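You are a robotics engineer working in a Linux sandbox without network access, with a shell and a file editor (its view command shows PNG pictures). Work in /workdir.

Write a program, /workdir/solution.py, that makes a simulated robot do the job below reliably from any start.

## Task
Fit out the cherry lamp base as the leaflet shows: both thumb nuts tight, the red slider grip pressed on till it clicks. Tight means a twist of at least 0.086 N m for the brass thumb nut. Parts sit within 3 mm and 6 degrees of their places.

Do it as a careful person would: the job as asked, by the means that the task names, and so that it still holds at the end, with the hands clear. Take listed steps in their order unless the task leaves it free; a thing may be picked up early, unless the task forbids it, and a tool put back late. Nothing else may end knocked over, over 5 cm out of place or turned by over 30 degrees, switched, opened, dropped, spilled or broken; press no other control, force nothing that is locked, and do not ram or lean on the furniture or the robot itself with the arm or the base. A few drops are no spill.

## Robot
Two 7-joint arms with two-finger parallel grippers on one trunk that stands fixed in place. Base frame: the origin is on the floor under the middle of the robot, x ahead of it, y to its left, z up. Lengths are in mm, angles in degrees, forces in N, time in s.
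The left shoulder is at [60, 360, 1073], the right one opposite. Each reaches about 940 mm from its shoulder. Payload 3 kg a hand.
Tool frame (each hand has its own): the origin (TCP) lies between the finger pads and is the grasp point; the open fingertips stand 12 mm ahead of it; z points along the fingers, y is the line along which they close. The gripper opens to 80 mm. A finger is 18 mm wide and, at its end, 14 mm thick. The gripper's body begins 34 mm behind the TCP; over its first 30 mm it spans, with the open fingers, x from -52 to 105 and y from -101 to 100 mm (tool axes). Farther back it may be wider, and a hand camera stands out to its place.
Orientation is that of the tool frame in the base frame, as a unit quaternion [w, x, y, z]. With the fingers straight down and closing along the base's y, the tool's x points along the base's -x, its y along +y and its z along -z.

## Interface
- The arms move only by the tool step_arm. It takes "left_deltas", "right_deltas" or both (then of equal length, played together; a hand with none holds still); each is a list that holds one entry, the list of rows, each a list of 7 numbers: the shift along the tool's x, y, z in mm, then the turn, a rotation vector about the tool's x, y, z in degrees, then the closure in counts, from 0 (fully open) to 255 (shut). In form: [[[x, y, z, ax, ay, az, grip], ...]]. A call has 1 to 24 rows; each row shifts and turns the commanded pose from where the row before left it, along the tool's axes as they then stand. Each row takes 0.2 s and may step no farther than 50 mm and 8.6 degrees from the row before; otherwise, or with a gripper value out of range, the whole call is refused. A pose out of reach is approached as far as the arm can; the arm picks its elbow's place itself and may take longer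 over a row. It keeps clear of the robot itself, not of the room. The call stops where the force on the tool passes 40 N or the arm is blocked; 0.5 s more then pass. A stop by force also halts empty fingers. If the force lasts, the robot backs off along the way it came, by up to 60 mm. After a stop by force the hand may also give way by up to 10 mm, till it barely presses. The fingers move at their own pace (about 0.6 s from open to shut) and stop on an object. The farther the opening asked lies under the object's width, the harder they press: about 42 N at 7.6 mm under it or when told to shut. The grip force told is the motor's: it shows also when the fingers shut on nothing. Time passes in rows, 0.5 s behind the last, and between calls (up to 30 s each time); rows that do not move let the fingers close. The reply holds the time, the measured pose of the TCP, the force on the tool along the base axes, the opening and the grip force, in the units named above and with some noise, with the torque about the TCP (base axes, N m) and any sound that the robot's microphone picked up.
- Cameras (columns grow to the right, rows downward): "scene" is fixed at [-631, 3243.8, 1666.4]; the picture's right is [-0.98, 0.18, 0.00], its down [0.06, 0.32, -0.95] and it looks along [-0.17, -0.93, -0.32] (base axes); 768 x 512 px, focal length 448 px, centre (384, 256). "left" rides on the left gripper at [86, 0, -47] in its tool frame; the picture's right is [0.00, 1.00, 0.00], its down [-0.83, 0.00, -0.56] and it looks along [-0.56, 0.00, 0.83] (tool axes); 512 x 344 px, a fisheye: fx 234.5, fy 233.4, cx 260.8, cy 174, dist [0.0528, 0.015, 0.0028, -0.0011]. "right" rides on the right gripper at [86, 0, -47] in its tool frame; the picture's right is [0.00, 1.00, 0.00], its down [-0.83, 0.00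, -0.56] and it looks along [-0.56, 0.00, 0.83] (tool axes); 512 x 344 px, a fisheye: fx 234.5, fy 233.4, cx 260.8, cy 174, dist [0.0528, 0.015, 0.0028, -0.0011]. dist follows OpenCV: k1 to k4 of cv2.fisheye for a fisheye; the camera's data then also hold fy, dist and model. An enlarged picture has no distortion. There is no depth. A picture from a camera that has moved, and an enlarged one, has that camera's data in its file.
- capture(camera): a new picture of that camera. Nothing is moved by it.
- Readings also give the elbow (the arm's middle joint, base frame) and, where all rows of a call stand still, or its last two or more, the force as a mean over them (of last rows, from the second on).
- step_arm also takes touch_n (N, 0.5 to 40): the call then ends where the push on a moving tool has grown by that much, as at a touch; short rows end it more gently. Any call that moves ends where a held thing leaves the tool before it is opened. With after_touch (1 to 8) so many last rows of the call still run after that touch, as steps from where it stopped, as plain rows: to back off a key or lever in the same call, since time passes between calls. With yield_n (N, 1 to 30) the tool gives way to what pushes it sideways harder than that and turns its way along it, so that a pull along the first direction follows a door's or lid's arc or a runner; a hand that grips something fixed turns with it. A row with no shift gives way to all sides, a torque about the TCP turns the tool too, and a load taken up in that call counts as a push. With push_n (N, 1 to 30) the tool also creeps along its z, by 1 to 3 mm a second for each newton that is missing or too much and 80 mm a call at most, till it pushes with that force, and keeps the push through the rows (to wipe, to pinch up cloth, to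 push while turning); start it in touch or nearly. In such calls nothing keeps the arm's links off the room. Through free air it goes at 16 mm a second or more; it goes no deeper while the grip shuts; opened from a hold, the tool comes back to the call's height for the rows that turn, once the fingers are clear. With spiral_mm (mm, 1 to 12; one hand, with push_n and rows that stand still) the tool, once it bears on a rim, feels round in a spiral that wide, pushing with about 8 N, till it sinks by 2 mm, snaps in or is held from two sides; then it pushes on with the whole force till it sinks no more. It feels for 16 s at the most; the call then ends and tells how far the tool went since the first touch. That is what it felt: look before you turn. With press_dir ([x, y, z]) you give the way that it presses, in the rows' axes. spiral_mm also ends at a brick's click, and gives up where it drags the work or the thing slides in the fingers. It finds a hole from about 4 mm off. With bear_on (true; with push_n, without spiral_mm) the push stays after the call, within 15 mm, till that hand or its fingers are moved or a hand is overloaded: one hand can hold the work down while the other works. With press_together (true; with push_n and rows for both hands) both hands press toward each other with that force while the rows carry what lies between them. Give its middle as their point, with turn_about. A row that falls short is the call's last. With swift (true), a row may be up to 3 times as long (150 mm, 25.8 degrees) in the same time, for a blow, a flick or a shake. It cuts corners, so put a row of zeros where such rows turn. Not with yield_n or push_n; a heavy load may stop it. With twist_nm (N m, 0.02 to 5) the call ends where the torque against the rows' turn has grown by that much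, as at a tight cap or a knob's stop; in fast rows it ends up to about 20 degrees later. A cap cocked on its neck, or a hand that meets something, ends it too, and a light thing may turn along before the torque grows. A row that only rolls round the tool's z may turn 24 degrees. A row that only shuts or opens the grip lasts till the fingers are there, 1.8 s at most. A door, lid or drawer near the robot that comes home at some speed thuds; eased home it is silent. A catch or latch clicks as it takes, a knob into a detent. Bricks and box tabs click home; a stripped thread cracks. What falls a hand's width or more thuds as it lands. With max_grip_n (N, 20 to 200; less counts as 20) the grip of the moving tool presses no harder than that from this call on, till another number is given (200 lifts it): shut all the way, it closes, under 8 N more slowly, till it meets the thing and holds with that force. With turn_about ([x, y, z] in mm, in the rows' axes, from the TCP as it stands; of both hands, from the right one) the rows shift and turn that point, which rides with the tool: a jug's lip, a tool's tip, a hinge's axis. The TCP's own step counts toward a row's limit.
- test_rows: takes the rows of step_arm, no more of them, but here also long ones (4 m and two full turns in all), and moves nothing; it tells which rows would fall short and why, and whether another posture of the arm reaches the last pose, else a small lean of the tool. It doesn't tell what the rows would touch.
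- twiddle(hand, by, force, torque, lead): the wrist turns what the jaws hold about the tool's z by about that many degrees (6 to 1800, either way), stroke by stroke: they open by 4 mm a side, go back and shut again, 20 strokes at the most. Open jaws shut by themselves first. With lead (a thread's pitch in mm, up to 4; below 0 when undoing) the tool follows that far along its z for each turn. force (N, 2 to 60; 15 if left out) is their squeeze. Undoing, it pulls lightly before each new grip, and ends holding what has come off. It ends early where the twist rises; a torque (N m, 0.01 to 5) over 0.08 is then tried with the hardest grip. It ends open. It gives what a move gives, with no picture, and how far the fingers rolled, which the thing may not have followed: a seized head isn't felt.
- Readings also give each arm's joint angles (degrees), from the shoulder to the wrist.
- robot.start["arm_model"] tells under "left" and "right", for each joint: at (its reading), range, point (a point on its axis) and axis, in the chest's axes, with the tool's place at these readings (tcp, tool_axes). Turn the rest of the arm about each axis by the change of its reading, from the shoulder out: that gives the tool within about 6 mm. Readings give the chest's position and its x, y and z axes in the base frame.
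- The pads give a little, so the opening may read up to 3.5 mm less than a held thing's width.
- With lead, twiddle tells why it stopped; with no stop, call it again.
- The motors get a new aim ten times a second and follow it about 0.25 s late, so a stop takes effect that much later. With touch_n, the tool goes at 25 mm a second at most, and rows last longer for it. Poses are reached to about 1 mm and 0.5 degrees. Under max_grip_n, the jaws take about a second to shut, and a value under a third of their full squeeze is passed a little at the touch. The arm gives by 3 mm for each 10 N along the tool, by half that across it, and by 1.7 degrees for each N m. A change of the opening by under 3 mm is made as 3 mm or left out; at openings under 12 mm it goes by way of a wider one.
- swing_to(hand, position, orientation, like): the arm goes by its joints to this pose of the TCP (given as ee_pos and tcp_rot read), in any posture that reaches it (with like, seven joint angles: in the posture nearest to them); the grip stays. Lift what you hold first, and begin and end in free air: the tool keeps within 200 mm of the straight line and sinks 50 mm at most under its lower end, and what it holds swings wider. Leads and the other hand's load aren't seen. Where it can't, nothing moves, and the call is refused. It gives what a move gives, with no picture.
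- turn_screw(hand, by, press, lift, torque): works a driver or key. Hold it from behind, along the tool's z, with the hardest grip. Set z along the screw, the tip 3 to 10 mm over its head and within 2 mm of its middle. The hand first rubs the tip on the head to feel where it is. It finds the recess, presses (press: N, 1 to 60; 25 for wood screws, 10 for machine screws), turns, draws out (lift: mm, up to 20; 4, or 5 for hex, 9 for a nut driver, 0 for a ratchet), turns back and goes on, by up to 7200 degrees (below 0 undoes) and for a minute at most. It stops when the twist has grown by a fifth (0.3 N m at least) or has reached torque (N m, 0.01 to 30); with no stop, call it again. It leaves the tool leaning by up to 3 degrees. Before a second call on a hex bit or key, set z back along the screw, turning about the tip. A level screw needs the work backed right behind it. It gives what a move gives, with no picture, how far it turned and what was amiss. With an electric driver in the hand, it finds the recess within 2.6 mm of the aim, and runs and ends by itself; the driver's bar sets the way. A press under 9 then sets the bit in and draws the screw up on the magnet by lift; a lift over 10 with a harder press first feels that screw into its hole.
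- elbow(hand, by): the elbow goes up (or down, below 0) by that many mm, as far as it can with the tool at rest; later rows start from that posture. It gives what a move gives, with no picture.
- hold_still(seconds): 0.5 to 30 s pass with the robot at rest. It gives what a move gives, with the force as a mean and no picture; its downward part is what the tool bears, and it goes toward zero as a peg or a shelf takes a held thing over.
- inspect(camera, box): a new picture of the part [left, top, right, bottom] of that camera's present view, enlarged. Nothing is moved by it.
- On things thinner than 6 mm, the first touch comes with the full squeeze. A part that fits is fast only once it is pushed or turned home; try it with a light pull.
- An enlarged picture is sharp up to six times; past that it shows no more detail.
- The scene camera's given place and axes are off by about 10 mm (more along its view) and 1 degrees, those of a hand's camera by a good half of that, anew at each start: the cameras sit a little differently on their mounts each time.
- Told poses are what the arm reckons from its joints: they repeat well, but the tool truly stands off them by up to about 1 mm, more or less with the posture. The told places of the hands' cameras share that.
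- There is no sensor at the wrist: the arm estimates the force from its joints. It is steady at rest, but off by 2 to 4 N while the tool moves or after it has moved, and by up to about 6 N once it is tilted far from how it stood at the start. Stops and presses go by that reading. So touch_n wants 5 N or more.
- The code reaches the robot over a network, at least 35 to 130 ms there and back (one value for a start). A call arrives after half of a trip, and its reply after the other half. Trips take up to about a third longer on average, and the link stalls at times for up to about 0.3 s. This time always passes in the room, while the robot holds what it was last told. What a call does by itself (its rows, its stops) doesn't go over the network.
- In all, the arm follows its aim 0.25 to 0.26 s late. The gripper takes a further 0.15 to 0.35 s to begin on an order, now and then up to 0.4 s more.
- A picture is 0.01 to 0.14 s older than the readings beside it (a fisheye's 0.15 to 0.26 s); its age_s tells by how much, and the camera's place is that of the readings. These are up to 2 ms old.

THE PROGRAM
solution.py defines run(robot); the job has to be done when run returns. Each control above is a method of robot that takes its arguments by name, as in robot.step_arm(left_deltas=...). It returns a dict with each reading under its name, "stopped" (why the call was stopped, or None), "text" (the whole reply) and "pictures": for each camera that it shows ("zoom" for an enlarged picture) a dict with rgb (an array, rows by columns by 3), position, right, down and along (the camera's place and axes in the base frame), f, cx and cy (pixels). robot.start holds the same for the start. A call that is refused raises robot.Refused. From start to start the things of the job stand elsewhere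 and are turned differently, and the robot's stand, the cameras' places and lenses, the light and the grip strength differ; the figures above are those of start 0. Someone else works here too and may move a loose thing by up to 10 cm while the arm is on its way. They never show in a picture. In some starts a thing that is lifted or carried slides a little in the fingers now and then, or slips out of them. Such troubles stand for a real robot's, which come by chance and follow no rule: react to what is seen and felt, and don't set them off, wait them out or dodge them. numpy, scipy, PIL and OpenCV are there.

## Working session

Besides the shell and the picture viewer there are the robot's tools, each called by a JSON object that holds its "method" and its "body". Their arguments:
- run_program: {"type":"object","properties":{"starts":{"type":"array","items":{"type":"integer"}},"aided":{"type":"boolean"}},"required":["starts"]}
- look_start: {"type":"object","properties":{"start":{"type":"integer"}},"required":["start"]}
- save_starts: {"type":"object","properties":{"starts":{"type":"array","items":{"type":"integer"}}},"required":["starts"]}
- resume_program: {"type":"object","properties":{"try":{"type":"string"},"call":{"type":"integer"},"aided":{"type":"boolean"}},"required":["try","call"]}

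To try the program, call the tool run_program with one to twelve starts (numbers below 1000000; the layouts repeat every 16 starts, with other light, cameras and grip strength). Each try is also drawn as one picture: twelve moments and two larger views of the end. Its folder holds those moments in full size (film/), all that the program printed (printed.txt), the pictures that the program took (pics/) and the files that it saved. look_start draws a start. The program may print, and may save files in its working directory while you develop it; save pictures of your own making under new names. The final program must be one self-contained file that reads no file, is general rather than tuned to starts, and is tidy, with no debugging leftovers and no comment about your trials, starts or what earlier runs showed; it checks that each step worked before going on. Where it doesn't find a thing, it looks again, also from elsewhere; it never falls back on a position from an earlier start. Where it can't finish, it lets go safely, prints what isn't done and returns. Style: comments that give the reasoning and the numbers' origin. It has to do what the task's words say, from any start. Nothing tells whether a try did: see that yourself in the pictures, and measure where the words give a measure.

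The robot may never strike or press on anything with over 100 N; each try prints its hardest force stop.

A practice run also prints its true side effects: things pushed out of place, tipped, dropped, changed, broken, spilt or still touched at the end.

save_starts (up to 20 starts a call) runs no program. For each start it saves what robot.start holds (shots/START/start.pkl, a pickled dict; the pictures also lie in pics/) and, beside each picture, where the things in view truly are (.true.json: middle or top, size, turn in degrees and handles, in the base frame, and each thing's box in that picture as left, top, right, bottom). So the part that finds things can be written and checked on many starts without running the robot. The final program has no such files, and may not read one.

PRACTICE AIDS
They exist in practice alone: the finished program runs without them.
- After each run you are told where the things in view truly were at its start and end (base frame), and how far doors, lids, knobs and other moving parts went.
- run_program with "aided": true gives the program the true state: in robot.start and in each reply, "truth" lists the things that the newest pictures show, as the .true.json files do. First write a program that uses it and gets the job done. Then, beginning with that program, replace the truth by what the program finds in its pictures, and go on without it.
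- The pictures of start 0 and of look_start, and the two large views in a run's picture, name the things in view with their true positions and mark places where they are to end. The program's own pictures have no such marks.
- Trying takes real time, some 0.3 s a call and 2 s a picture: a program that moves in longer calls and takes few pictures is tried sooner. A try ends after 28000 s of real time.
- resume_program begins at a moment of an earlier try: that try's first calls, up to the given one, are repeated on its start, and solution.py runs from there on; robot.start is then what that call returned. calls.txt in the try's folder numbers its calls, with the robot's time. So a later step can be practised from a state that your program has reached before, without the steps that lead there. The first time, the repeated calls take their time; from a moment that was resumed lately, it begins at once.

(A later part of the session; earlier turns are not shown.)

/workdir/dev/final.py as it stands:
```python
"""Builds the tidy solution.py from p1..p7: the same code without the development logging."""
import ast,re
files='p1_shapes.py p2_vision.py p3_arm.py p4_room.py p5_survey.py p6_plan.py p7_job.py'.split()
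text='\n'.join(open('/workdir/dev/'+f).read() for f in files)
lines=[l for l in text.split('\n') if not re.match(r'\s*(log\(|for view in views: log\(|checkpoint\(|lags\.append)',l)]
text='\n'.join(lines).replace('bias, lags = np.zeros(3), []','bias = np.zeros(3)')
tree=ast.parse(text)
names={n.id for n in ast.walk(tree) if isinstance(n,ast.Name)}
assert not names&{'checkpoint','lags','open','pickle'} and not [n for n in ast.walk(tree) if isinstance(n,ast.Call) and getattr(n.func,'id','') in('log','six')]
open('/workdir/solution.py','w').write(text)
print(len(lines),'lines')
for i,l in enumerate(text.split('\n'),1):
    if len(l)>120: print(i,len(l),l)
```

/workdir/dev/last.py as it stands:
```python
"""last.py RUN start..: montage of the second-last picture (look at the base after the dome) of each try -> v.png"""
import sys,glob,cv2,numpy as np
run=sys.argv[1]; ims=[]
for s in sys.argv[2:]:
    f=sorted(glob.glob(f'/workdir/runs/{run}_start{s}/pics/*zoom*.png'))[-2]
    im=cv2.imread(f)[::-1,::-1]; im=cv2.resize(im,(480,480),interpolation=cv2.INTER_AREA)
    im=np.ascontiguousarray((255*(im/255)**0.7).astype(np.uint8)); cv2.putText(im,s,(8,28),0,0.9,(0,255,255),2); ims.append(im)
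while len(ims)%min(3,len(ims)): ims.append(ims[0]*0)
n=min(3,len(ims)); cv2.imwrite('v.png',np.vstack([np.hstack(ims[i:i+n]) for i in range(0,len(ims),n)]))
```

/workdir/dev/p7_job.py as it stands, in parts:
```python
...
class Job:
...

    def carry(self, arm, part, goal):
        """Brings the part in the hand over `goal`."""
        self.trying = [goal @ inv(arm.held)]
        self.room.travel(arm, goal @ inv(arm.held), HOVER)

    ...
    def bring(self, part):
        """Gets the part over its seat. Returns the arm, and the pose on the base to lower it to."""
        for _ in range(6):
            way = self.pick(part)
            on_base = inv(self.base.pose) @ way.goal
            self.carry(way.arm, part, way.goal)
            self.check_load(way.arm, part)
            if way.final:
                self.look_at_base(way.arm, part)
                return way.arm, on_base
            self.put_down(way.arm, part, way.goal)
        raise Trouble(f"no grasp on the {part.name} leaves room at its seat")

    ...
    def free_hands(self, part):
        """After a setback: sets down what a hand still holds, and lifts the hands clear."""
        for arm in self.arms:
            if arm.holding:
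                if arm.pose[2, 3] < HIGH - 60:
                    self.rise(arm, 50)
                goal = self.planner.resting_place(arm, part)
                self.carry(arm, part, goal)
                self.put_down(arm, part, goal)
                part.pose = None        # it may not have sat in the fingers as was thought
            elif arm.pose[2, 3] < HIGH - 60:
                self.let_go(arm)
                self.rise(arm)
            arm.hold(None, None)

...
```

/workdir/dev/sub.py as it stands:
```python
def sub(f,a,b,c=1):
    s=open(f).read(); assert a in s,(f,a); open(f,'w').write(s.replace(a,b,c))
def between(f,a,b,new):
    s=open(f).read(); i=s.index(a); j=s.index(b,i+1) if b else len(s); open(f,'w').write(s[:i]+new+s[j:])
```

```bash
cd /workdir/dev && cat p4_room.py; python -m pyflakes ../solution.py 2>&1 | head; grep -n -i -E "\b(trial|start [0-9]|run [0-9]|earlier|debug|todo|tried)\b" ../solution.py
```

```text
# ------------------------------------------------------------------------------ the room

MARGINS = (0, 1, 2, 3, 5, 8, 12)        # the steps in which clearance is told
HIGH = BENCH_Z + 165                # a TCP this high carries any part clear over the post


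def leaning_board(points):
    """The largest steep plane among the points, as a leaflet on its stand is.

    Returns its pose (x along its foot, y up its face) and the x at which it stands, or None.
    """
    points = points[points[:, 2] > BENCH_Z + 50]
    if len(points) < 3000:
        return None
    random = np.random.default_rng(0)
    some = points[random.integers(len(points), size=3000)]
    a, b, c = some[:1500].reshape(3, -1, 3)
    normals = np.cross(b - a, c - a)
    normals /= norm(normals, axis=1, keepdims=True) + 1e-9
    near = abs(some @ normals.T - (a * normals).sum(1)) < 6
    counts = near.sum(0) * (abs(normals[:, 2]) > 0.2) * (abs(normals[:, 2]) < 0.75)
    on = some[near[:, counts.argmax()]]
    if counts.max() * len(points) / len(some) < 2500 or np.ptp(np.percentile(on[:, 2], (5, 95))) < 70:
        return None
    for _ in range(3):
        middle = on.mean(0)
        normal = np.linalg.svd(on - middle, full_matrices=False)[2][2]
        on = points[abs((points - middle) @ normal) < 8]
    normal *= np.sign(normal[2])
    along = np.cross((0, 0, 1), normal) / norm(normal[:2])
    up = np.cross(normal, along)
    pose = frame(middle - up * (middle[2] - BENCH_Z) / up[2], np.column_stack([along, up, normal]))
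    counts, bounds = np.histogram(apply(inv(pose), on)[:, 0], np.arange(-1000, 1001))
    stands = ndimage.binary_closing(ndimage.uniform_filter1d(counts, 5) >= 3, np.ones(80))
    stands = ndimage.binary_opening(stands, np.ones(160))       # narrower stretches are chance
    return (pose, bounds[:-1][stands]) if stands.any() else None


class Room:
    """Where the arms may go: the bench with its wall, what stands on it, and the other arm."""

    CELL, CORNER, SIZE = 2.0, (-400.0, -440.0), (460, 600)      # the height map, in the bench's frame

    def __init__(self, arms, bench):
        self.arms, self.bench = arms, bench
        self.clutter = np.zeros(self.SIZE, np.float32)      # heights of what is not part of the kit
        self.boards = np.zeros(self.SIZE, np.float32)       # heights of the leaflets
        self.heights, self.grown = self.clutter, []
        self.update([])

    def cells(self, points):
        """The map's cells under the points, and the points' heights over the bench."""
        local = apply(inv(self.bench.pose), points)
        cells = ((local[..., :2] - self.CORNER) / self.CELL).astype(int).clip(0, np.array(self.SIZE) - 1)
        return (cells[..., 0], cells[..., 1]), local[..., 2]

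    def paint(self, heights, points):
        np.maximum.at(heights, *self.cells(points))
        return heights

    def spread(self, heights, by, operation=cv2.MORPH_DILATE):
        size = 2 * int(by / self.CELL + 0.5) + 1
        return cv2.morphologyEx(heights, operation, cv2.getStructuringElement(cv2.MORPH_ELLIPSE, (size, size)))

    def learn(self, clouds):
        """Takes in the points of several stereo pairs."""
        clouds = [cloud[cloud[:, 2] > BENCH_Z + 18] for cloud in clouds]    # lower down, the noise rules
        self.boards = np.zeros(self.SIZE, np.float32)
        while True:
            board = leaning_board(np.concatenate(clouds))
            if board is None:
                break
            pose, stretches = board
            up = np.arange(0, 320, 1.2)
            for x in stretches:
                self.paint(self.boards, apply(pose, np.c_[x + 0 * up, up, 0 * up + 2]))
            clouds = [cloud[(abs(on[:, 2]) > 20) | (abs(on[:, :1] - stretches[::8]).min(1) > 15)]
                      for cloud in clouds for on in [apply(inv(pose), cloud)]]
        trees = [cKDTree(cloud) for cloud in clouds]
        self.clutter = np.zeros(self.SIZE, np.float32)
        for cloud in clouds:        # a point counts where another pair bears it out
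            votes = sum(np.isfinite(tree.query(cloud, 4, distance_upper_bound=4)[0][:, -1]) for tree in trees)
            self.paint(self.clutter, cloud[votes >= 2] + (0, 0, 3))

    def footprint(self, body, margin):
        rows, columns = self.cells(body.tops(5))[0]
        hull = cv2.convexHull(np.c_[columns, rows].astype(np.int32))
        return self.spread(cv2.fillConvexPoly(np.zeros(self.SIZE, np.uint8), hull, 1), margin) > 0

    def overtops(self, body):
        """Whether stereo, which strays by up to 22 mm, has shown something taller in the body's place."""
        heights = np.maximum(self.clutter, self.boards)[self.footprint(body, 0)]
        return BENCH_Z + np.percentile(heights, 80) > body.outline(0)[:, 2].max() + 22

    def forget(self, body):
        """Takes what stereo made of a known body, stray points included, out of the clutter."""
        self.clutter[self.footprint(body, 10)] = 0
        self.clutter[self.footprint(body, 24) & (self.clutter < min(body.tops()[:, 2].max() - BENCH_Z + 28, 52))] = 0

    def update(self, bodies):
        """Draws the map anew, with these bodies on it."""
        # Stereo sees edges only: the plain faces between them are filled in.
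        self.heights = np.maximum(self.spread(self.clutter, 16, cv2.MORPH_CLOSE), self.boards)
        for body in bodies:
            self.paint(self.heights, body.tops())
        self.heights[:, :int((BENCH_END - self.CORNER[1]) / self.CELL)] = 2000
        self.grown = [self.spread(self.heights, margin) for margin in MARGINS]

    def ground(self, bodies):
        """A function that tells how high these bodies, or the bench, stand under points."""
        heights = np.zeros(self.SIZE, np.float32)
        for body in bodies:
            self.paint(heights, body.tops())
        return lambda points: BENCH_Z + heights[self.cells(points)[0]]

    def clearance(self, poses, opening, load=()):
        """For each pose of a hand, the largest of the margins that it keeps; -1 if none."""
        fingers = finger_points(opening)
        points = np.r_[fingers, np.reshape(load, (-1, 3)), HAND]
        # The fingertips are meant to come down close over what the part rests on.
        share = np.r_[np.zeros(len(fingers)), np.ones(len(points) - len(fingers))]
        kept = np.full(len(poses), -1.0)
        for i, pose in enumerate(poses):
            cells, z = self.cells(apply(pose, points))
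            for margin, grown in zip(MARGINS, self.grown):
                if (z < grown[cells] + np.maximum(share * margin, 0.9)).any():
                    break
                kept[i] = margin
        return kept

    def other(self, arm):
        return self.arms[self.arms[0] is arm]

    def wall_gap(self, arm, joints):
        centres, radii = arm.chain.balls(joints)
        return (apply(inv(self.bench.pose), centres)[..., 1] - BENCH_END - radii).min(1)

    def arm_gap(self, arm, joints):
        """For each posture, the least room between this arm and the other, hands included."""
        def balls(arm, joints):
            centres, radii = arm.chain.balls(joints)
            hand = arm.chain.forward(joints)[0] @ (0, 0, -70, 1)
            return np.concatenate([centres, hand[:, None, :3]], 1), np.r_[radii, 125]
        other = self.other(arm)
        (mine, radii), (others, _) = balls(arm, joints), balls(other, other.joints[None])
        return (norm(mine[:, :, None] - others[0], axis=-1) - radii[:, None] - radii).min((1, 2))

    def postures(self, arm, *stages):
        """Joints for each pose of the first stage, from which the arm can go on to those of the others.

        The elbow stays straight up unless a joint's limit or the wall is in the way. NaN where none serves.
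        """
        result = np.full((len(stages[0]), 7), np.nan)
        left = np.ones(len(result), bool)
        for elbow in (0, 25, -25, 50, -50):
            some = np.flatnonzero(left)
            for poses in stages[::-1]:
                if len(some):
                    joints, reached, within = arm.chain.solve(np.asarray(poses)[some], elbow)
                    left[some[~reached]] &= elbow != 0
                    sound = reached & within & (self.wall_gap(arm, joints) > 6)
                    some, joints = some[sound], joints[sound]
            if len(some):
                result[some], left[some] = joints, False
        return result

    def reaches(self, arm, poses):
        return np.isfinite(self.postures(arm, poses)[:, 0])

    def travel(self, arm, target, over=0.0):
        """Swings to a pose, or `over` it: straight, else over the top, else by way of the bench's front."""
        def high(pose):
            return raised(pose, max(HIGH - pose[2, 3], 0))

        def front(pose):
            place = apply(self.bench.pose, (-130, 0, 240))
            place[:2] += 0.15 * (arm.chain.shoulder - place)[:2]
            return frame(place, pose[:3, :3])
        start, goal, best = arm.pose, backed(target, over), None
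        last = self.postures(arm, [goal], [target])[0]
        for route in ([goal], [high(start), goal], [high(goal), goal], [high(start), high(goal), goal],
                      [high(start), front(start), front(goal), high(goal), goal]):
            route = [b for a, b in zip([start] + route, route) if abs(a - b).max() > 1e-6] or [goal]
            stops = np.r_[self.postures(arm, route[:-1]), [last]]
            if np.isnan(stops).any():
                continue
            path = np.concatenate([np.linspace(a, b, int(abs(b - a).max() / 1.5) + 2)
                                   for a, b in zip([arm.joints, *stops], stops)])
            room = np.min([self.clearance(arm.chain.forward(path)[0], arm.opening, arm.load),
                           self.wall_gap(arm, path), self.arm_gap(arm, path) - 10], axis=0)
            if best is None or room.min() > best[0]:
                best = room.min(), route, stops
            if room.min() >= min(MARGINS[-1], room[0], room[-1]) > 0:
                break
        else:
            if best is None or best[0] < min(2, room[0]):
                raise Trouble(f"the {arm.name} arm has no clear way to {goal[:3, 3].round()}")
        for pose, joints in zip(*best[1:]):
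            stopped = arm.swing(pose, joints)
            if stopped:
                raise Trouble(f"the {arm.name} arm was stopped on its way: {stopped}")

    def park(self, arm):
        """Draws an arm back before its own shoulder, as far outward as the wall allows."""
        side = np.sign(arm.chain.shoulder[1])
        goals = [hand_down(arm.chain.shoulder * (1, 1, 0) + (330, side * out, 1080)) for out in (150, 75, 0, -75, -150)]
        hand_gap = apply(inv(self.bench.pose), np.array(goals)[:, :3, 3])[:, 1] - BENCH_END - 110
        gap = np.nan_to_num(np.minimum(self.wall_gap(arm, self.postures(arm, goals)), hand_gap), nan=-1e3)
        goal = goals[np.minimum(gap, 40).argmax()]
        if norm(goal[:3, 3] - arm.pose[:3, 3]) > 80:
            self.travel(arm, goal)
python3.13: No module named pyflakes
613:        for trial in [0 * leaders[0], *leaders[np.argsort(-scores.max(1))[:keep]]]:
614:            self.put(start + trial.reshape(start.shape))
746:                trial = self.best(turn(random.normal(size=3) * 2 * size) @ axes, place + size * around)
747:                leaders[i] = max(leaders[i], trial, key=lambda leader: leader[0])
```

```bash
cd /workdir/dev && python - <<'EOF'
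from sub import *
sub('final.py',"tree=ast.parse(text)","text=re.sub(r'\\n{4,}','\\n\\n\\n',text)\ntree=ast.parse(text)")
s=open('p2_vision.py').read()
s=s.replace('trials','guesses').replace('trial','guess')
open('p2_vision.py','w').write(s)
EOF
python final.py && python - <<'EOF'
import ast,collections
src=open('/workdir/solution.py').read(); t=ast.parse(src)
loads=collections.Counter(n.id for n in ast.walk(t) if isinstance(n,ast.Name) and isinstance(n.ctx,ast.Load))
loads+=collections.Counter(n.attr for n in ast.walk(t) if isinstance(n,ast.Attribute) and isinstance(n.ctx,ast.Load))
for n in ast.walk(t):
    if isinstance(n,(ast.FunctionDef,ast.ClassDef)) and not loads[n.name] and not n.name.startswith('__'): print('unused def',n.name)
    if isinstance(n,ast.Attribute) and isinstance(n.ctx,ast.Store) and not loads[n.attr]: print('unused attr',n.attr,n.lineno)
    if isinstance(n,ast.FunctionDef):
        l={m.id for m in ast.walk(n) if isinstance(m,ast.Name) and isinstance(m.ctx,ast.Load)}
        for m in ast.walk(n):
            if isinstance(m,ast.Name) and isinstance(m.ctx,ast.Store) and m.id not in l and m.id!='_': print('unused local',n.name,m.id)
        for a in n.args.args:
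            if a.arg not in l and a.arg!='self': print('unused arg',n.name,a.arg)
for n in t.body:
    if isinstance(n,ast.Assign):
        for m in ast.walk(n):
            if isinstance(m,ast.Name) and isinstance(m.ctx,ast.Store) and not loads[m.id]: print('unused const',m.id)
EOF
grep -n "def look_at_load" -A28 ../solution.py; grep -n "def feel_down" -A24 ../solution.py; grep -n "def hunt" -A45 ../solution.py; md5sum ../solution.py
```

```text
2301 lines
unused def run
unused arg carry part
1945:    def look_at_load(self, arm, part, spread):
1946-        """Measures how the part sits between the pads; says whether that is now known well.
1947-
1948-        One picture tells little about depth, so the fit may only move the part as it is likely to have
1949-        moved. A shift along the pads runs partly along the camera's view: it needs clear proof, over the
1950-        2.5 mm that rounded edges can feign, and its size stays in doubt.
1951-        """
1952-        if not arm.holding:
1953-            raise Trouble(f"the {part.name} has slipped out of the fingers")
1954-        view = arm.zoom_on(Body(part.shape, arm.pose @ arm.held).outline(6), most=344)
1955-        pads = upright(view.tool @ frame((0, 0, 8)))
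1956-        fits = []
1957-        for allowed in (spread, (ASIDE, *spread[1:])):
1958-            seen = Pivoted(part.shape, pads, inv(pads) @ view.tool @ arm.held)
1959-            fits.append((Fit([view], [(seen, part.spread(allowed))]).search(), seen))
1960-        aside = bool(fits[1][0] > fits[0][0] + 0.08 and abs((inv(pads) @ fits[1][1].pose)[0, 3]) > 3)
1961-        support, seen = fits[aside]
1962-        if support > SEEN:
1963-            arm.hold(part, inv(view.tool) @ seen.pose @ seen.inner)
1964-        return support > SEEN and not aside
1965-
1966-    def check_load(self, arm, part):
1967-        if not self.look_at_load(arm, part, CARRIED):
1968-            raise Trouble(f"the {part.name} does not sit in the fingers as it should")
1969-
1970-    def look_at_base(self, arm, part):
1971-        """Measures the base from over the seat, where the arm's own errors are those of the fitting."""
1972-        view = arm.zoom_on(self.survey.base_middle(), most=300)
1973-        pose = self.base.pose @ part.seat if arm.held is None else arm.pose @ arm.held
2011:    def feel_down(self, arm, goal, mouth):
2012-        """Lowers the hand to `goal`, the last stretch step by step; returns how far above it stuck.
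2013-
2014-        The told pose shows a touch far sooner than the estimated force. Above `mouth` the hand is
2015-        still free, and its aim is corrected by what it missed the last step by.
2016-        """
2017-        up = upright(goal)[:3, 2]
2018-
2019-        def miss(height):
2020-            return (arm.pose - backed(goal, height))[:3, 3]
2021-        heights = np.arange(0, mouth + 2.5 * STEP, STEP)[::-1]
2022-        if miss(heights[0]) @ up < 25 or not arm.line(backed(goal, heights[0] + 20), 12, touch_n=TOUCH):
2023-            arm.line(backed(goal, heights[0] + STEP), 5, touch_n=TOUCH)
2024-        bias = np.zeros(3)
2025-        for height in heights:
2026-            missed, free = miss(height + STEP), height + STEP > mouth
2027-            if missed @ up - free * bias @ up > HELD_BACK * (1 + free) or (arm.held is not None and not arm.holding):
2028-                break
2029-            bias -= 0.5 * free * missed
2030-            arm.line(frame(bias) @ backed(goal, height))
2031-        return miss(0) @ up
2032-
2033-    def tips_over_seat(self, arm, part, height):
2034-        """The hand's pose, turned as it is, with the fingertips (12 mm ahead of the TCP) that high over the seat."""
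2035-        place = apply(self.base.pose @ part.seat, (0, 0, height + 12))
1619:    def hunt(self, part, place):
1620-        """Looks for a part that may have fallen over, within 115 mm of a place.
1621-
1622-        Returns how well the pictures bear out the likeliest pose, and that pose.
1623-        """
1624-        known = self.bodies(part)
1625-        self.room.update(known)
1626-        views = self.look_round(place)
1627-        if len(views) < 2:
1628-            return 0, None
1629-        if norm((place - self.base.pose[:3, 3])[:2]) < 130:     # a setback there may have shifted the light base
1630-            self.find_base(views)
1631-            self.room.update(known)
1632-        steps = np.arange(-100, 101, 4.0)
1633-        places = np.array([(x, y, 0) for x in steps for y in steps if np.hypot(x, y) < 115]) + place * (1, 1, 0)
1634-        ground = self.room.ground(known)
1635-        hunt = Hunt(views, part.shape, known)
1636-
1637-        def judge(pose):
1638-            body = Body(part.shape, pose)
1639-            fit = Fit(views, [(body, (3, 3, 3, 8, 8, 8))], known)
1640-            # The edges of the bench and the leaflet fit some pose too, but hardly one that a part could keep.
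1641-            support = fit.refine(8) - 0.1 * part.missed(body.pose) - 0.1 * (not borne(body, ground))
1642-            sound = (support > 0.4 and fit.evidence[0] > 6 * len(views) and self.has_room(part, body)
1643-                     and self.coloured_like(part, body, views))
1644-            return sound * fit.evidence[0], support, body.pose
1645-        # The part may also have fallen into its seat, where its edges run along those of the base.
1646-        poses = hunt.search(places, ground) + [self.base.pose @ part.seat]
1647-        best = max(map(judge, poses), key=lambda find: find[0])
1648-        if best[0] == 0:
1649-            return 0, None
1650-        # Most parts have the same outline in several positions: their smaller features decide.
1651-        _, support, pose = max([best, *map(judge, hunt.turned_over(best[2]))], key=lambda find: find[0])
1652-        if part.name == "slider grip":
1653-            pose = judge(self.find_socket(part, pose, views))[2]
1654-        pose = part.settled(pose, yaw_of(self.base.pose))
1655-        return support, pose
1656-
1657-    def track(self, part, place):
1658-        """The part's pose near a place, or None. A weak find needs a second look from right around it."""
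1659-        support, pose = self.hunt(part, place)
1660-        return pose if pose is None or support >= FOUND else self.hunt(part, pose[:3, 3])[1]
1661-
1662-    def locate(self, part):
1663-        """Looks where the part was left, then over the whole bench, and then closely, piece by piece."""
1664-        if part.pose is not None and not self.stale:
ed1f59ebc2c85b4fcd431219d00e5617  ../solution.py
```

```bash
cd /workdir/dev && python - <<'EOF'
from sub import *
f='p7_job.py'
sub(f,"def carry(self, arm, part, goal):","def carry(self, arm, goal):")
sub(f,"self.carry(way.arm, part, way.goal)","self.carry(way.arm, way.goal)")
sub(f,"self.carry(arm, part, goal)","self.carry(arm, goal)")
EOF
grep -n "carry(" p*.py; python final.py; cp ../solution.py final_v1.py; md5sum ../solution.py
```

```text
p7_job.py:212:    def carry(self, arm, goal):
p7_job.py:230:            self.carry(way.arm, way.goal)
p7_job.py:372:                self.carry(arm, goal)
2301 lines
6de8ea134a1ae64c78da31bd2dcd4fab  ../solution.py
```

{"method": "run_program", "body": {"starts": [124,125,126,127,128,129,130,131,132,133,134,135]}}

```text
start 124: the program ran to its end; ended at 981 s after 530 calls; force stops 0; side effects: none; picture: runs/053_start124/film.png
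truly, at the start (base frame, mm): cherry lamp base middle [750.0, -203.0, 785.0], turned -84.0 degrees; pocket liner middle [714.0, 90.0, 753.0], turned 65.0 degrees; dimmer module middle [591.0, 68.0, 760.0], turned 79.0 degrees; dimmer insert middle [879.0, 103.0, 745.0], turned 126.0 degrees; stepped switch plate middle [791.0, -415.0, 756.0], turned -4.0 degrees; pierced dome middle [585.0, -275.0, 758.0], turned 42.0 degrees; brass thumb nut middle [589.0, -19.0, 745.0], turned 100.0 degrees; brass thumb nut middle [754.0, -484.0, 745.0], turned -73.0 degrees; slider grip middle [850.0, -32.0, 746.0], turned 84.0 degrees; small buffing block middle [587.0, 200.0, 758.0], turned -84.0 degrees; dusting brush middle [662.0, 160.0, 775.0], turned -90.0 degrees; filler wax stick middle [652.0, 220.0, 771.0], turned -90.0 degrees
truly, at the end (base frame, mm): cherry lamp base middle [748.0, -203.0, 785.0], turned -84.0 degrees; pocket liner middle [722.0, -207.0, 769.0], turned -84.0 degrees; dimmer module middle [721.0, -206.0, 783.0], turned -84.0 degrees; dimmer insert middle [722.0, -206.0, 791.0], turned -84.0 degrees; stepped switch plate middle [722.0, -206.0, 790.0], turned -84.0 degrees; pierced dome middle [798.0, -198.0, 804.0], turned 48.0 degrees; brass thumb nut middle [717.0, -160.0, 799.0], turned 151.0 degrees; brass thumb nut middle [727.0, -252.0, 799.0], turned 62.0 degrees; slider grip middle [721.0, -206.0, 804.0], turned -84.0 degrees
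Setback: the pocket liner is not seen to sit in its place.
The lamp base is fitted out.

start 125: the program ran to its end; ended at 920 s after 494 calls; force stops 0; side effects: none; picture: runs/053_start125/film.png
truly, at the start (base frame, mm): cherry lamp base middle [757.0, 320.0, 785.0], turned -43.0 degrees; pocket liner middle [506.0, 294.0, 753.0], turned -18.0 degrees; dimmer module middle [554.0, 472.0, 760.0], turned -85.0 degrees; dimmer insert middle [427.0, 398.0, 745.0], turned -119.0 degrees; stepped switch plate middle [922.0, 198.0, 756.0], turned 45.0 degrees; pierced dome middle [838.0, 48.0, 758.0], turned -150.0 degrees; brass thumb nut middle [733.0, 163.0, 745.0], turned -168.0 degrees; brass thumb nut middle [768.0, 114.0, 745.0], turned 43.0 degrees; slider grip middle [661.0, 119.0, 746.0], turned -11.0 degrees; dusting brush middle [426.0, 511.0, 775.0], turned -45.0 degrees; small buffing block middle [344.0, 486.0, 758.0], turned -39.0 degrees; filler wax stick middle [376.0, 546.0, 771.0], turned -45.0 degrees; sealed polish flask middle [422.0, 585.0, 776.0], turned -45.0 degrees; sealed wax pot middle [479.0, 634.0, 757.0], turned -45.0 degrees; care caddy middle [308.0, 697.0, 755.0], turned -45.0 degrees
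truly, at the end (base frame, mm): cherry lamp base middle [755.0, 318.0, 785.0], turned -43.0 degrees; pocket liner middle [737.0, 299.0, 769.0], turned -43.0 degrees; dimmer module middle [736.0, 300.0, 783.0], turned 137.0 degrees; dimmer insert middle [737.0, 301.0, 791.0], turned 137.0 degrees; stepped switch plate middle [737.0, 300.0, 790.0], turned 137.0 degrees; pierced dome middle [790.0, 355.0, 804.0], turned -88.0 degrees; brass thumb nut middle [770.0, 268.0, 799.0], turned -116.0 degrees; brass thumb nut middle [703.0, 331.0, 799.0], turned 67.0 degrees; slider grip middle [736.0, 300.0, 804.0], turned -43.0 degrees; dusting brush middle [426.0, 511.0, 775.0], turned -45.0 degrees; filler wax stick middle [376.0, 546.0, 771.0], turned -45.0 degrees; sealed polish flask middle [422.0, 585.0, 776.0], turned -45.0 degrees; small buffing block middle [344.0, 486.0, 758.0], turned -39.0 degrees; sealed wax pot middle [479.0, 634.0, 757.0], turned -45.0 degrees; care caddy middle [308.0, 697.0, 755.0], turned -45.0 degrees
The lamp base is fitted out.

start 126: the program ran to its end; ended at 1561 s after 834 calls; force stops 0; side effects: none; picture: runs/053_start126/film.png
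truly, at the start (base frame, mm): cherry lamp base middle [751.0, -192.0, 785.0], turned -85.0 degrees; pocket liner middle [821.0, 13.0, 753.0], turned 2.0 degrees; dimmer module middle [721.0, 67.0, 760.0], turned -75.0 degrees; dimmer insert middle [574.0, -1.0, 745.0], turned -84.0 degrees; stepped switch plate middle [792.0, -415.0, 756.0], turned 6.0 degrees; pierced dome middle [575.0, -211.0, 758.0], turned -176.0 degrees; brass thumb nut middle [765.0, -371.0, 745.0], turned 84.0 degrees; brass thumb nut middle [649.0, -507.0, 745.0], turned -170.0 degrees; slider grip middle [665.0, -413.0, 746.0], turned 104.0 degrees; small buffing block middle [587.0, 200.0, 758.0], turned -84.0 degrees; dusting brush middle [662.0, 160.0, 775.0], turned -90.0 degrees; filler wax stick middle [652.0, 220.0, 771.0], turned -90.0 degrees
truly, at the end (base frame, mm): cherry lamp base middle [751.0, -193.0, 785.0], turned -85.0 degrees; dimmer module middle [724.0, -196.0, 783.0], turned 95.0 degrees; dimmer insert middle [725.0, -195.0, 791.0], turned -85.0 degrees; stepped switch plate middle [725.0, -195.0, 790.0], turned -85.0 degrees; pierced dome middle [801.0, -188.0, 804.0], turned -171.0 degrees; brass thumb nut middle [729.0, -241.0, 799.0], turned -133.0 degrees; brass thumb nut middle [721.0, -149.0, 799.0], turned -24.0 degrees; slider grip middle [724.0, -196.0, 804.0], turned 93.0 degrees
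Setback: the right arm was stopped on its way: stopped (right hand): the held thing left the tool; the commanded pose is now the measured one.
Setback: the fingers landed 10 mm too high at the dimmer module.
Setback: the fingers landed 10 mm too high at the dimmer module.
Setback: the fingers landed 10 mm too high at the dimmer module.
Setback: the fingers landed 10 mm too high at the dimmer module.
The lamp base is fitted out.

start 127: the program ran to its end; ended at 960 s after 531 calls; force stops 0; side effects: none; picture: runs/053_start127/film.png
truly, at the start (base frame, mm): cherry lamp base middle [772.0, -163.0, 785.0], turned -90.0 degrees; pocket liner middle [719.0, 83.0, 753.0], turned -172.0 degrees; dimmer module middle [603.0, 86.0, 760.0], turned -168.0 degrees; dimmer insert middle [586.0, -177.0, 745.0], turned 46.0 degrees; stepped switch plate middle [792.0, -412.0, 756.0], turned 0.0 degrees; pierced dome middle [607.0, -321.0, 758.0], turned 137.0 degrees; brass thumb nut middle [897.0, -281.0, 745.0], turned -118.0 degrees; slider grip middle [658.0, -122.0, 746.0], turned -74.0 degrees; small buffing block middle [587.0, 200.0, 758.0], turned -84.0 degrees; dusting brush middle [662.0, 160.0, 775.0], turned -90.0 degrees; filler wax stick middle [652.0, 220.0, 771.0], turned -90.0 degrees; sealed polish flask middle [712.0, 215.0, 776.0], turned -90.0 degrees; sealed wax pot middle [787.0, 210.0, 757.0], turned -90.0 degrees
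truly, at the end (base frame, mm): cherry lamp base middle [771.0, -163.0, 785.0], turned -90.0 degrees; pocket liner middle [745.0, -163.0, 769.0], turned 91.0 degrees; dimmer insert middle [745.0, -164.0, 791.0], turned -89.0 degrees; stepped switch plate middle [746.0, -164.0, 790.0], turned -89.0 degrees; pierced dome middle [821.0, -163.0, 804.0], turned 137.0 degrees; brass thumb nut middle [744.0, -118.0, 799.0], turned -85.0 degrees; brass thumb nut middle [745.0, -210.0, 799.0], turned 103.0 degrees; slider grip middle [744.0, -164.0, 804.0], turned -89.0 degrees
The lamp base is fitted out.

start 128: the program ran to its end; ended at 905 s after 487 calls; force stops 0; side effects: none; picture: runs/053_start128/film.png
truly, at the start (base frame, mm): cherry lamp base middle [742.0, -187.0, 785.0], turned -95.0 degrees; pocket liner middle [785.0, 135.0, 753.0], turned 161.0 degrees; dimmer module middle [673.0, 109.0, 760.0], turned 5.0 degrees; dimmer insert middle [632.0, 46.0, 745.0], turned 11.0 degrees; stepped switch plate middle [790.0, -407.0, 756.0], turned -2.0 degrees; pierced dome middle [568.0, -483.0, 758.0], turned -151.0 degrees; brass thumb nut middle [695.0, 16.0, 745.0], turned 157.0 degrees; brass thumb nut middle [543.0, -110.0, 745.0], turned -111.0 degrees; slider grip middle [609.0, -392.0, 746.0], turned -12.0 degrees; dusting brush middle [662.0, 160.0, 775.0], turned -90.0 degrees; filler wax stick middle [652.0, 220.0, 771.0], turned -90.0 degrees; sealed polish flask middle [712.0, 215.0, 776.0], turned -90.0 degrees; small buffing block middle [587.0, 200.0, 758.0], turned -84.0 degrees; sealed wax pot middle [787.0, 210.0, 757.0], turned -90.0 degrees; care caddy middle [711.0, 375.0, 755.0], turned -90.0 degrees
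truly, at the end (base frame, mm): cherry lamp base middle [740.0, -187.0, 785.0], turned -95.0 degrees; pocket liner middle [714.0, -186.0, 769.0], turned 85.0 degrees; dimmer module middle [715.0, -186.0, 783.0], turned -94.0 degrees; dimmer insert middle [714.0, -186.0, 791.0], turned 85.0 degrees; stepped switch plate middle [714.0, -186.0, 790.0], turned 85.0 degrees; pierced dome middle [791.0, -192.0, 804.0], turned -72.0 degrees; brass thumb nut middle [711.0, -231.0, 799.0], turned -115.0 degrees; brass thumb nut middle [718.0, -139.0, 799.0], turned -69.0 degrees
The lamp base is fitted out.

start 129: the program ran to its end; ended at 831 s after 442 calls; force stops 0; side effects: none; picture: runs/053_start129/film.png
truly, at the start (base frame, mm): cherry lamp base middle [785.0, -172.0, 785.0], turned -99.0 degrees; pocket liner middle [630.0, -115.0, 753.0], turned -169.0 degrees; dimmer module middle [790.0, 17.0, 760.0], turned -2.0 degrees; dimmer insert middle [632.0, 72.0, 745.0], turned -55.0 degrees; stepped switch plate middle [792.0, -412.0, 756.0], turned 0.0 degrees; pierced dome middle [561.0, -325.0, 758.0], turned -21.0 degrees; brass thumb nut middle [623.0, -442.0, 745.0], turned 168.0 degrees; brass thumb nut middle [696.0, -431.0, 745.0], turned 127.0 degrees; slider grip middle [642.0, -260.0, 746.0], turned 43.0 degrees; small buffing block middle [587.0, 200.0, 758.0], turned -84.0 degrees; dusting brush middle [662.0, 160.0, 775.0], turned -90.0 degrees; filler wax stick middle [652.0, 220.0, 771.0], turned -90.0 degrees
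truly, at the end (base frame, mm): cherry lamp base middle [783.0, -172.0, 785.0], turned -99.0 degrees; pocket liner middle [757.0, -169.0, 769.0], turned -99.0 degrees; dimmer module middle [757.0, -169.0, 783.0], turned 81.0 degrees; dimmer insert middle [757.0, -169.0, 791.0], turned 81.0 degrees; stepped switch plate middle [758.0, -169.0, 790.0], turned 81.0 degrees; pierced dome middle [833.0, -179.0, 804.0], turned -15.0 degrees; brass thumb nut middle [750.0, -214.0, 799.0], turned 179.0 degrees; slider grip middle [757.0, -169.0, 804.0], turned 81.0 degrees
The lamp base is fitted out.

start 130: the program ran to its end; ended at 981 s after 504 calls; force stops 0; side effects: none; picture: runs/053_start130/film.png
truly, at the start (base frame, mm): cherry lamp base middle [811.0, -231.0, 785.0], turned -83.0 degrees; pocket liner middle [844.0, 46.0, 753.0], turned 101.0 degrees; dimmer module middle [623.0, 6.0, 760.0], turned 74.0 degrees; dimmer insert middle [589.0, -130.0, 745.0], turned -35.0 degrees; stepped switch plate middle [792.0, -462.0, 756.0], turned 0.0 degrees; pierced dome middle [568.0, -324.0, 758.0], turned 24.0 degrees; brass thumb nut middle [639.0, -194.0, 745.0], turned 15.0 degrees; brass thumb nut middle [656.0, -454.0, 745.0], turned -132.0 degrees; slider grip middle [625.0, -496.0, 746.0], turned 99.0 degrees; dusting brush middle [662.0, 110.0, 775.0], turned -90.0 degrees; small buffing block middle [587.0, 150.0, 758.0], turned -84.0 degrees; filler wax stick middle [652.0, 170.0, 771.0], turned -90.0 degrees; sealed polish flask middle [712.0, 165.0, 776.0], turned -90.0 degrees; sealed wax pot middle [787.0, 160.0, 757.0], turned -90.0 degrees
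truly, at the end (base frame, mm): cherry lamp base middle [809.0, -231.0, 785.0], turned -84.0 degrees; pocket liner middle [783.0, -233.0, 769.0], turned 96.0 degrees; dimmer module middle [783.0, -233.0, 783.0], turned -83.0 degrees; dimmer insert middle [784.0, -233.0, 791.0], turned -83.0 degrees; stepped switch plate middle [783.0, -234.0, 790.0], turned -83.0 degrees; pierced dome middle [859.0, -225.0, 804.0], turned 31.0 degrees; brass thumb nut middle [778.0, -188.0, 799.0], turned 53.0 degrees; brass thumb nut middle [788.0, -280.0, 799.0], turned -89.0 degrees
Setback: the pocket liner is not seen to sit in its place.
Setback: the fingers closed to 0.0 mm on the dimmer module, not to 24.1.
The lamp base is fitted out.

start 131: the program ran to its end; ended at 1038 s after 562 calls; force stops 0; side effects: none; picture: runs/053_start131/film.png
truly, at the start (base frame, mm): cherry lamp base middle [781.0, -204.0, 785.0], turned -94.0 degrees; pocket liner middle [794.0, 49.0, 753.0], turned -131.0 degrees; dimmer module middle [595.0, 8.0, 760.0], turned 175.0 degrees; dimmer insert middle [535.0, -186.0, 745.0], turned 96.0 degrees; stepped switch plate middle [793.0, -416.0, 756.0], turned 0.0 degrees; pierced dome middle [605.0, -309.0, 758.0], turned -127.0 degrees; brass thumb nut middle [865.0, 19.0, 745.0], turned 180.0 degrees; brass thumb nut middle [644.0, -76.0, 745.0], turned -41.0 degrees; slider grip middle [724.0, 146.0, 746.0], turned 41.0 degrees; dusting brush middle [662.0, 160.0, 775.0], turned -90.0 degrees; filler wax stick middle [652.0, 220.0, 771.0], turned -90.0 degrees; small buffing block middle [587.0, 200.0, 758.0], turned -84.0 degrees; sealed polish flask middle [712.0, 215.0, 776.0], turned -90.0 degrees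; sealed wax pot middle [787.0, 210.0, 757.0], turned -90.0 degrees; care caddy middle [711.0, 375.0, 755.0], turned -90.0 degrees
truly, at the end (base frame, mm): cherry lamp base middle [778.0, -205.0, 785.0], turned -95.0 degrees; pocket liner middle [752.0, -203.0, 769.0], turned -95.0 degrees; dimmer module middle [753.0, -204.0, 783.0], turned -95.0 degrees; dimmer insert middle [753.0, -204.0, 791.0], turned -95.0 degrees; stepped switch plate middle [752.0, -203.0, 790.0], turned 85.0 degrees; pierced dome middle [828.0, -209.0, 804.0], turned -132.0 degrees; brass thumb nut middle [749.0, -249.0, 799.0], turned 152.0 degrees; brass thumb nut middle [756.0, -157.0, 799.0], turned 4.0 degrees; slider grip middle [753.0, -204.0, 804.0], turned -95.0 degrees
The lamp base is fitted out.

start 132: the program ran to its end; ended at 888 s after 498 calls; force stops 0; side effects: none; picture: runs/053_start132/film.png
truly, at the start (base frame, mm): cherry lamp base middle [771.0, -186.0, 785.0], turned -103.0 degrees; pocket liner middle [824.0, 137.0, 753.0], turned -16.0 degrees; dimmer module middle [719.0, 9.0, 760.0], turned -6.0 degrees; dimmer insert middle [607.0, -73.0, 745.0], turned -116.0 degrees; stepped switch plate middle [792.0, -412.0, 756.0], turned 0.0 degrees; pierced dome middle [670.0, -417.0, 758.0], turned -154.0 degrees; brass thumb nut middle [575.0, -203.0, 745.0], turned 10.0 degrees; brass thumb nut middle [876.0, -422.0, 745.0], turned 148.0 degrees; slider grip middle [611.0, 12.0, 746.0], turned 75.0 degrees; dusting brush middle [662.0, 160.0, 775.0], turned -90.0 degrees; sealed polish flask middle [712.0, 215.0, 776.0], turned -90.0 degrees; filler wax stick middle [652.0, 220.0, 771.0], turned -90.0 degrees; small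 buffing block middle [587.0, 200.0, 758.0], turned -84.0 degrees; sealed wax pot middle [787.0, 210.0, 757.0], turned -90.0 degrees; care caddy middle [711.0, 375.0, 755.0], turned -90.0 degrees
truly, at the end (base frame, mm): cherry lamp base middle [768.0, -186.0, 785.0], turned -103.0 degrees; pocket liner middle [744.0, -180.0, 769.0], turned 77.0 degrees; dimmer module middle [744.0, -181.0, 783.0], turned 77.0 degrees; dimmer insert middle [744.0, -180.0, 791.0], turned -103.0 degrees; stepped switch plate middle [744.0, -180.0, 790.0], turned 77.0 degrees; pierced dome middle [818.0, -197.0, 804.0], turned -152.0 degrees; brass thumb nut middle [753.0, -135.0, 799.0], turned 61.0 degrees; brass thumb nut middle [733.0, -225.0, 799.0], turned -168.0 degrees; slider grip middle [744.0, -181.0, 804.0], turned 77.0 degrees
The lamp base is fitted out.

start 133: the program ran to its end; ended at 798 s after 420 calls; force stops 0; side effects: none; picture: runs/053_start133/film.png
truly, at the start (base frame, mm): cherry lamp base middle [841.0, -191.0, 785.0], turned -92.0 degrees; pocket liner middle [795.0, 37.0, 753.0], turned 43.0 degrees; dimmer module middle [672.0, -20.0, 760.0], turned -29.0 degrees; dimmer insert middle [683.0, -118.0, 745.0], turned -134.0 degrees; stepped switch plate middle [842.0, -412.0, 756.0], turned 0.0 degrees; pierced dome middle [695.0, -432.0, 758.0], turned 160.0 degrees; brass thumb nut middle [635.0, -190.0, 745.0], turned 18.0 degrees; brass thumb nut middle [658.0, -312.0, 745.0], turned -138.0 degrees; slider grip middle [722.0, -207.0, 746.0], turned -102.0 degrees; dusting brush middle [712.0, 160.0, 775.0], turned -90.0 degrees; filler wax stick middle [702.0, 220.0, 771.0], turned -90.0 degrees; small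 buffing block middle [637.0, 200.0, 758.0], turned -84.0 degrees; sealed polish flask middle [762.0, 215.0, 776.0], turned -90.0 degrees; sealed wax pot middle [837.0, 210.0, 757.0], turned -90.0 degrees; care caddy middle [761.0, 375.0, 755.0], turned -90.0 degrees
truly, at the end (base frame, mm): cherry lamp base middle [839.0, -191.0, 785.0], turned -91.0 degrees; pocket liner middle [813.0, -190.0, 769.0], turned 89.0 degrees; dimmer module middle [813.0, -190.0, 783.0], turned 89.0 degrees; dimmer insert middle [813.0, -190.0, 791.0], turned -91.0 degrees; stepped switch plate middle [814.0, -191.0, 790.0], turned 88.0 degrees; pierced dome middle [890.0, -192.0, 804.0], turned 159.0 degrees; brass thumb nut middle [815.0, -144.0, 799.0], turned 70.0 degrees; brass thumb nut middle [812.0, -236.0, 799.0], turned -103.0 degrees; slider grip middle [813.0, -190.0, 804.0], turned -91.0 degrees
The lamp base is fitted out.

start 134: the program ran to its end; ended at 832 s after 449 calls; force stops 0; side effects: none; picture: runs/053_start134/film.png
truly, at the start (base frame, mm): cherry lamp base middle [735.0, -233.0, 785.0], turned -95.0 degrees; pocket liner middle [858.0, -22.0, 753.0], turned -151.0 degrees; dimmer module middle [782.0, 59.0, 760.0], turned -172.0 degrees; dimmer insert middle [622.0, -33.0, 745.0], turned 10.0 degrees; stepped switch plate middle [792.0, -462.0, 756.0], turned 0.0 degrees; pierced dome middle [596.0, -170.0, 758.0], turned -156.0 degrees; brass thumb nut middle [587.0, -387.0, 745.0], turned -111.0 degrees; brass thumb nut middle [612.0, -428.0, 745.0], turned -47.0 degrees; slider grip middle [703.0, -25.0, 746.0], turned 55.0 degrees; dusting brush middle [662.0, 110.0, 775.0], turned -90.0 degrees; filler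 wax stick middle [652.0, 170.0, 771.0], turned -90.0 degrees; sealed polish flask middle [712.0, 165.0, 776.0], turned -90.0 degrees; small buffing block middle [587.0, 150.0, 758.0], turned -84.0 degrees; sealed wax pot middle [787.0, 160.0, 757.0], turned -90.0 degrees; care caddy middle [711.0, 325.0, 755.0], turned -90.0 degrees
truly, at the end (base frame, mm): cherry lamp base middle [734.0, -233.0, 785.0], turned -95.0 degrees; pocket liner middle [709.0, -231.0, 769.0], turned -95.0 degrees; dimmer module middle [708.0, -231.0, 783.0], turned -95.0 degrees; dimmer insert middle [708.0, -230.0, 791.0], turned 85.0 degrees; stepped switch plate middle [708.0, -229.0, 790.0], turned 85.0 degrees; pierced dome middle [784.0, -236.0, 804.0], turned -161.0 degrees; brass thumb nut middle [712.0, -185.0, 799.0], turned -64.0 degrees; brass thumb nut middle [704.0, -276.0, 799.0], turned 20.0 degrees; slider grip middle [708.0, -231.0, 804.0], turned 85.0 degrees
The lamp base is fitted out.

start 135: the program ran to its end; ended at 905 s after 489 calls; force stops 0; side effects: none; picture: runs/053_start135/film.png
truly, at the start (base frame, mm): cherry lamp base middle [746.0, -162.0, 785.0], turned -92.0 degrees; pocket liner middle [584.0, -29.0, 753.0], turned -168.0 degrees; dimmer module middle [810.0, 84.0, 760.0], turned -97.0 degrees; dimmer insert middle [659.0, -460.0, 745.0], turned 41.0 degrees; stepped switch plate middle [792.0, -409.0, 756.0], turned 6.0 degrees; pierced dome middle [589.0, -234.0, 758.0], turned -33.0 degrees; brass thumb nut middle [751.0, 6.0, 745.0], turned 87.0 degrees; brass thumb nut middle [675.0, -398.0, 745.0], turned -67.0 degrees; slider grip middle [566.0, -90.0, 746.0], turned -141.0 degrees; small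 buffing block middle [587.0, 200.0, 758.0], turned -84.0 degrees; dusting brush middle [662.0, 160.0, 775.0], turned -90.0 degrees; filler wax stick middle [652.0, 220.0, 771.0], turned -90.0 degrees; sealed polish flask middle [712.0, 215.0, 776.0], turned -90.0 degrees; sealed wax pot middle [787.0, 210.0, 757.0], turned -90.0 degrees; care caddy middle [711.0, 375.0, 755.0], turned -90.0 degrees
truly, at the end (base frame, mm): cherry lamp base middle [745.0, -162.0, 785.0], turned -92.0 degrees; pocket liner middle [720.0, -162.0, 769.0], turned -92.0 degrees; dimmer module middle [720.0, -161.0, 783.0], turned -92.0 degrees; dimmer insert middle [719.0, -162.0, 791.0], turned -93.0 degrees; stepped switch plate middle [719.0, -161.0, 790.0], turned 87.0 degrees; pierced dome middle [795.0, -165.0, 804.0], turned -35.0 degrees; brass thumb nut middle [718.0, -207.0, 799.0], turned -159.0 degrees; brass thumb nut middle [721.0, -115.0, 799.0], turned -24.0 degrees; slider grip middle [720.0, -161.0, 804.0], turned -92.0 degrees
The lamp base is fitted out.
```

```bash
cd /workdir/dev; python last.py 053 124 125 126 127 128 129 130 131 132 133 134 135; head -5 ../runs/053_start126/calls.txt; for s in $(seq 124 135); do echo -n "$s: "; grep -c twiddle ../runs/053_start$s/calls.txt; done; ls ../runs/053_start126; ls ../runs/053_start126/pics/*.png | wc -l
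```

```text
1 2.1 s inspect
2 2.3 s inspect
3 5.3 s swing_to
4 6.1 s step_arm
5 8.5 s swing_to
124: 12
125: 12
126: 12
127: 12
128: 12
129: 12
130: 12
131: 12
132: 12
133: 12
134: 12
135: 12
calls.txt
film
film.png
pics
printed.txt
solution.py
187
```

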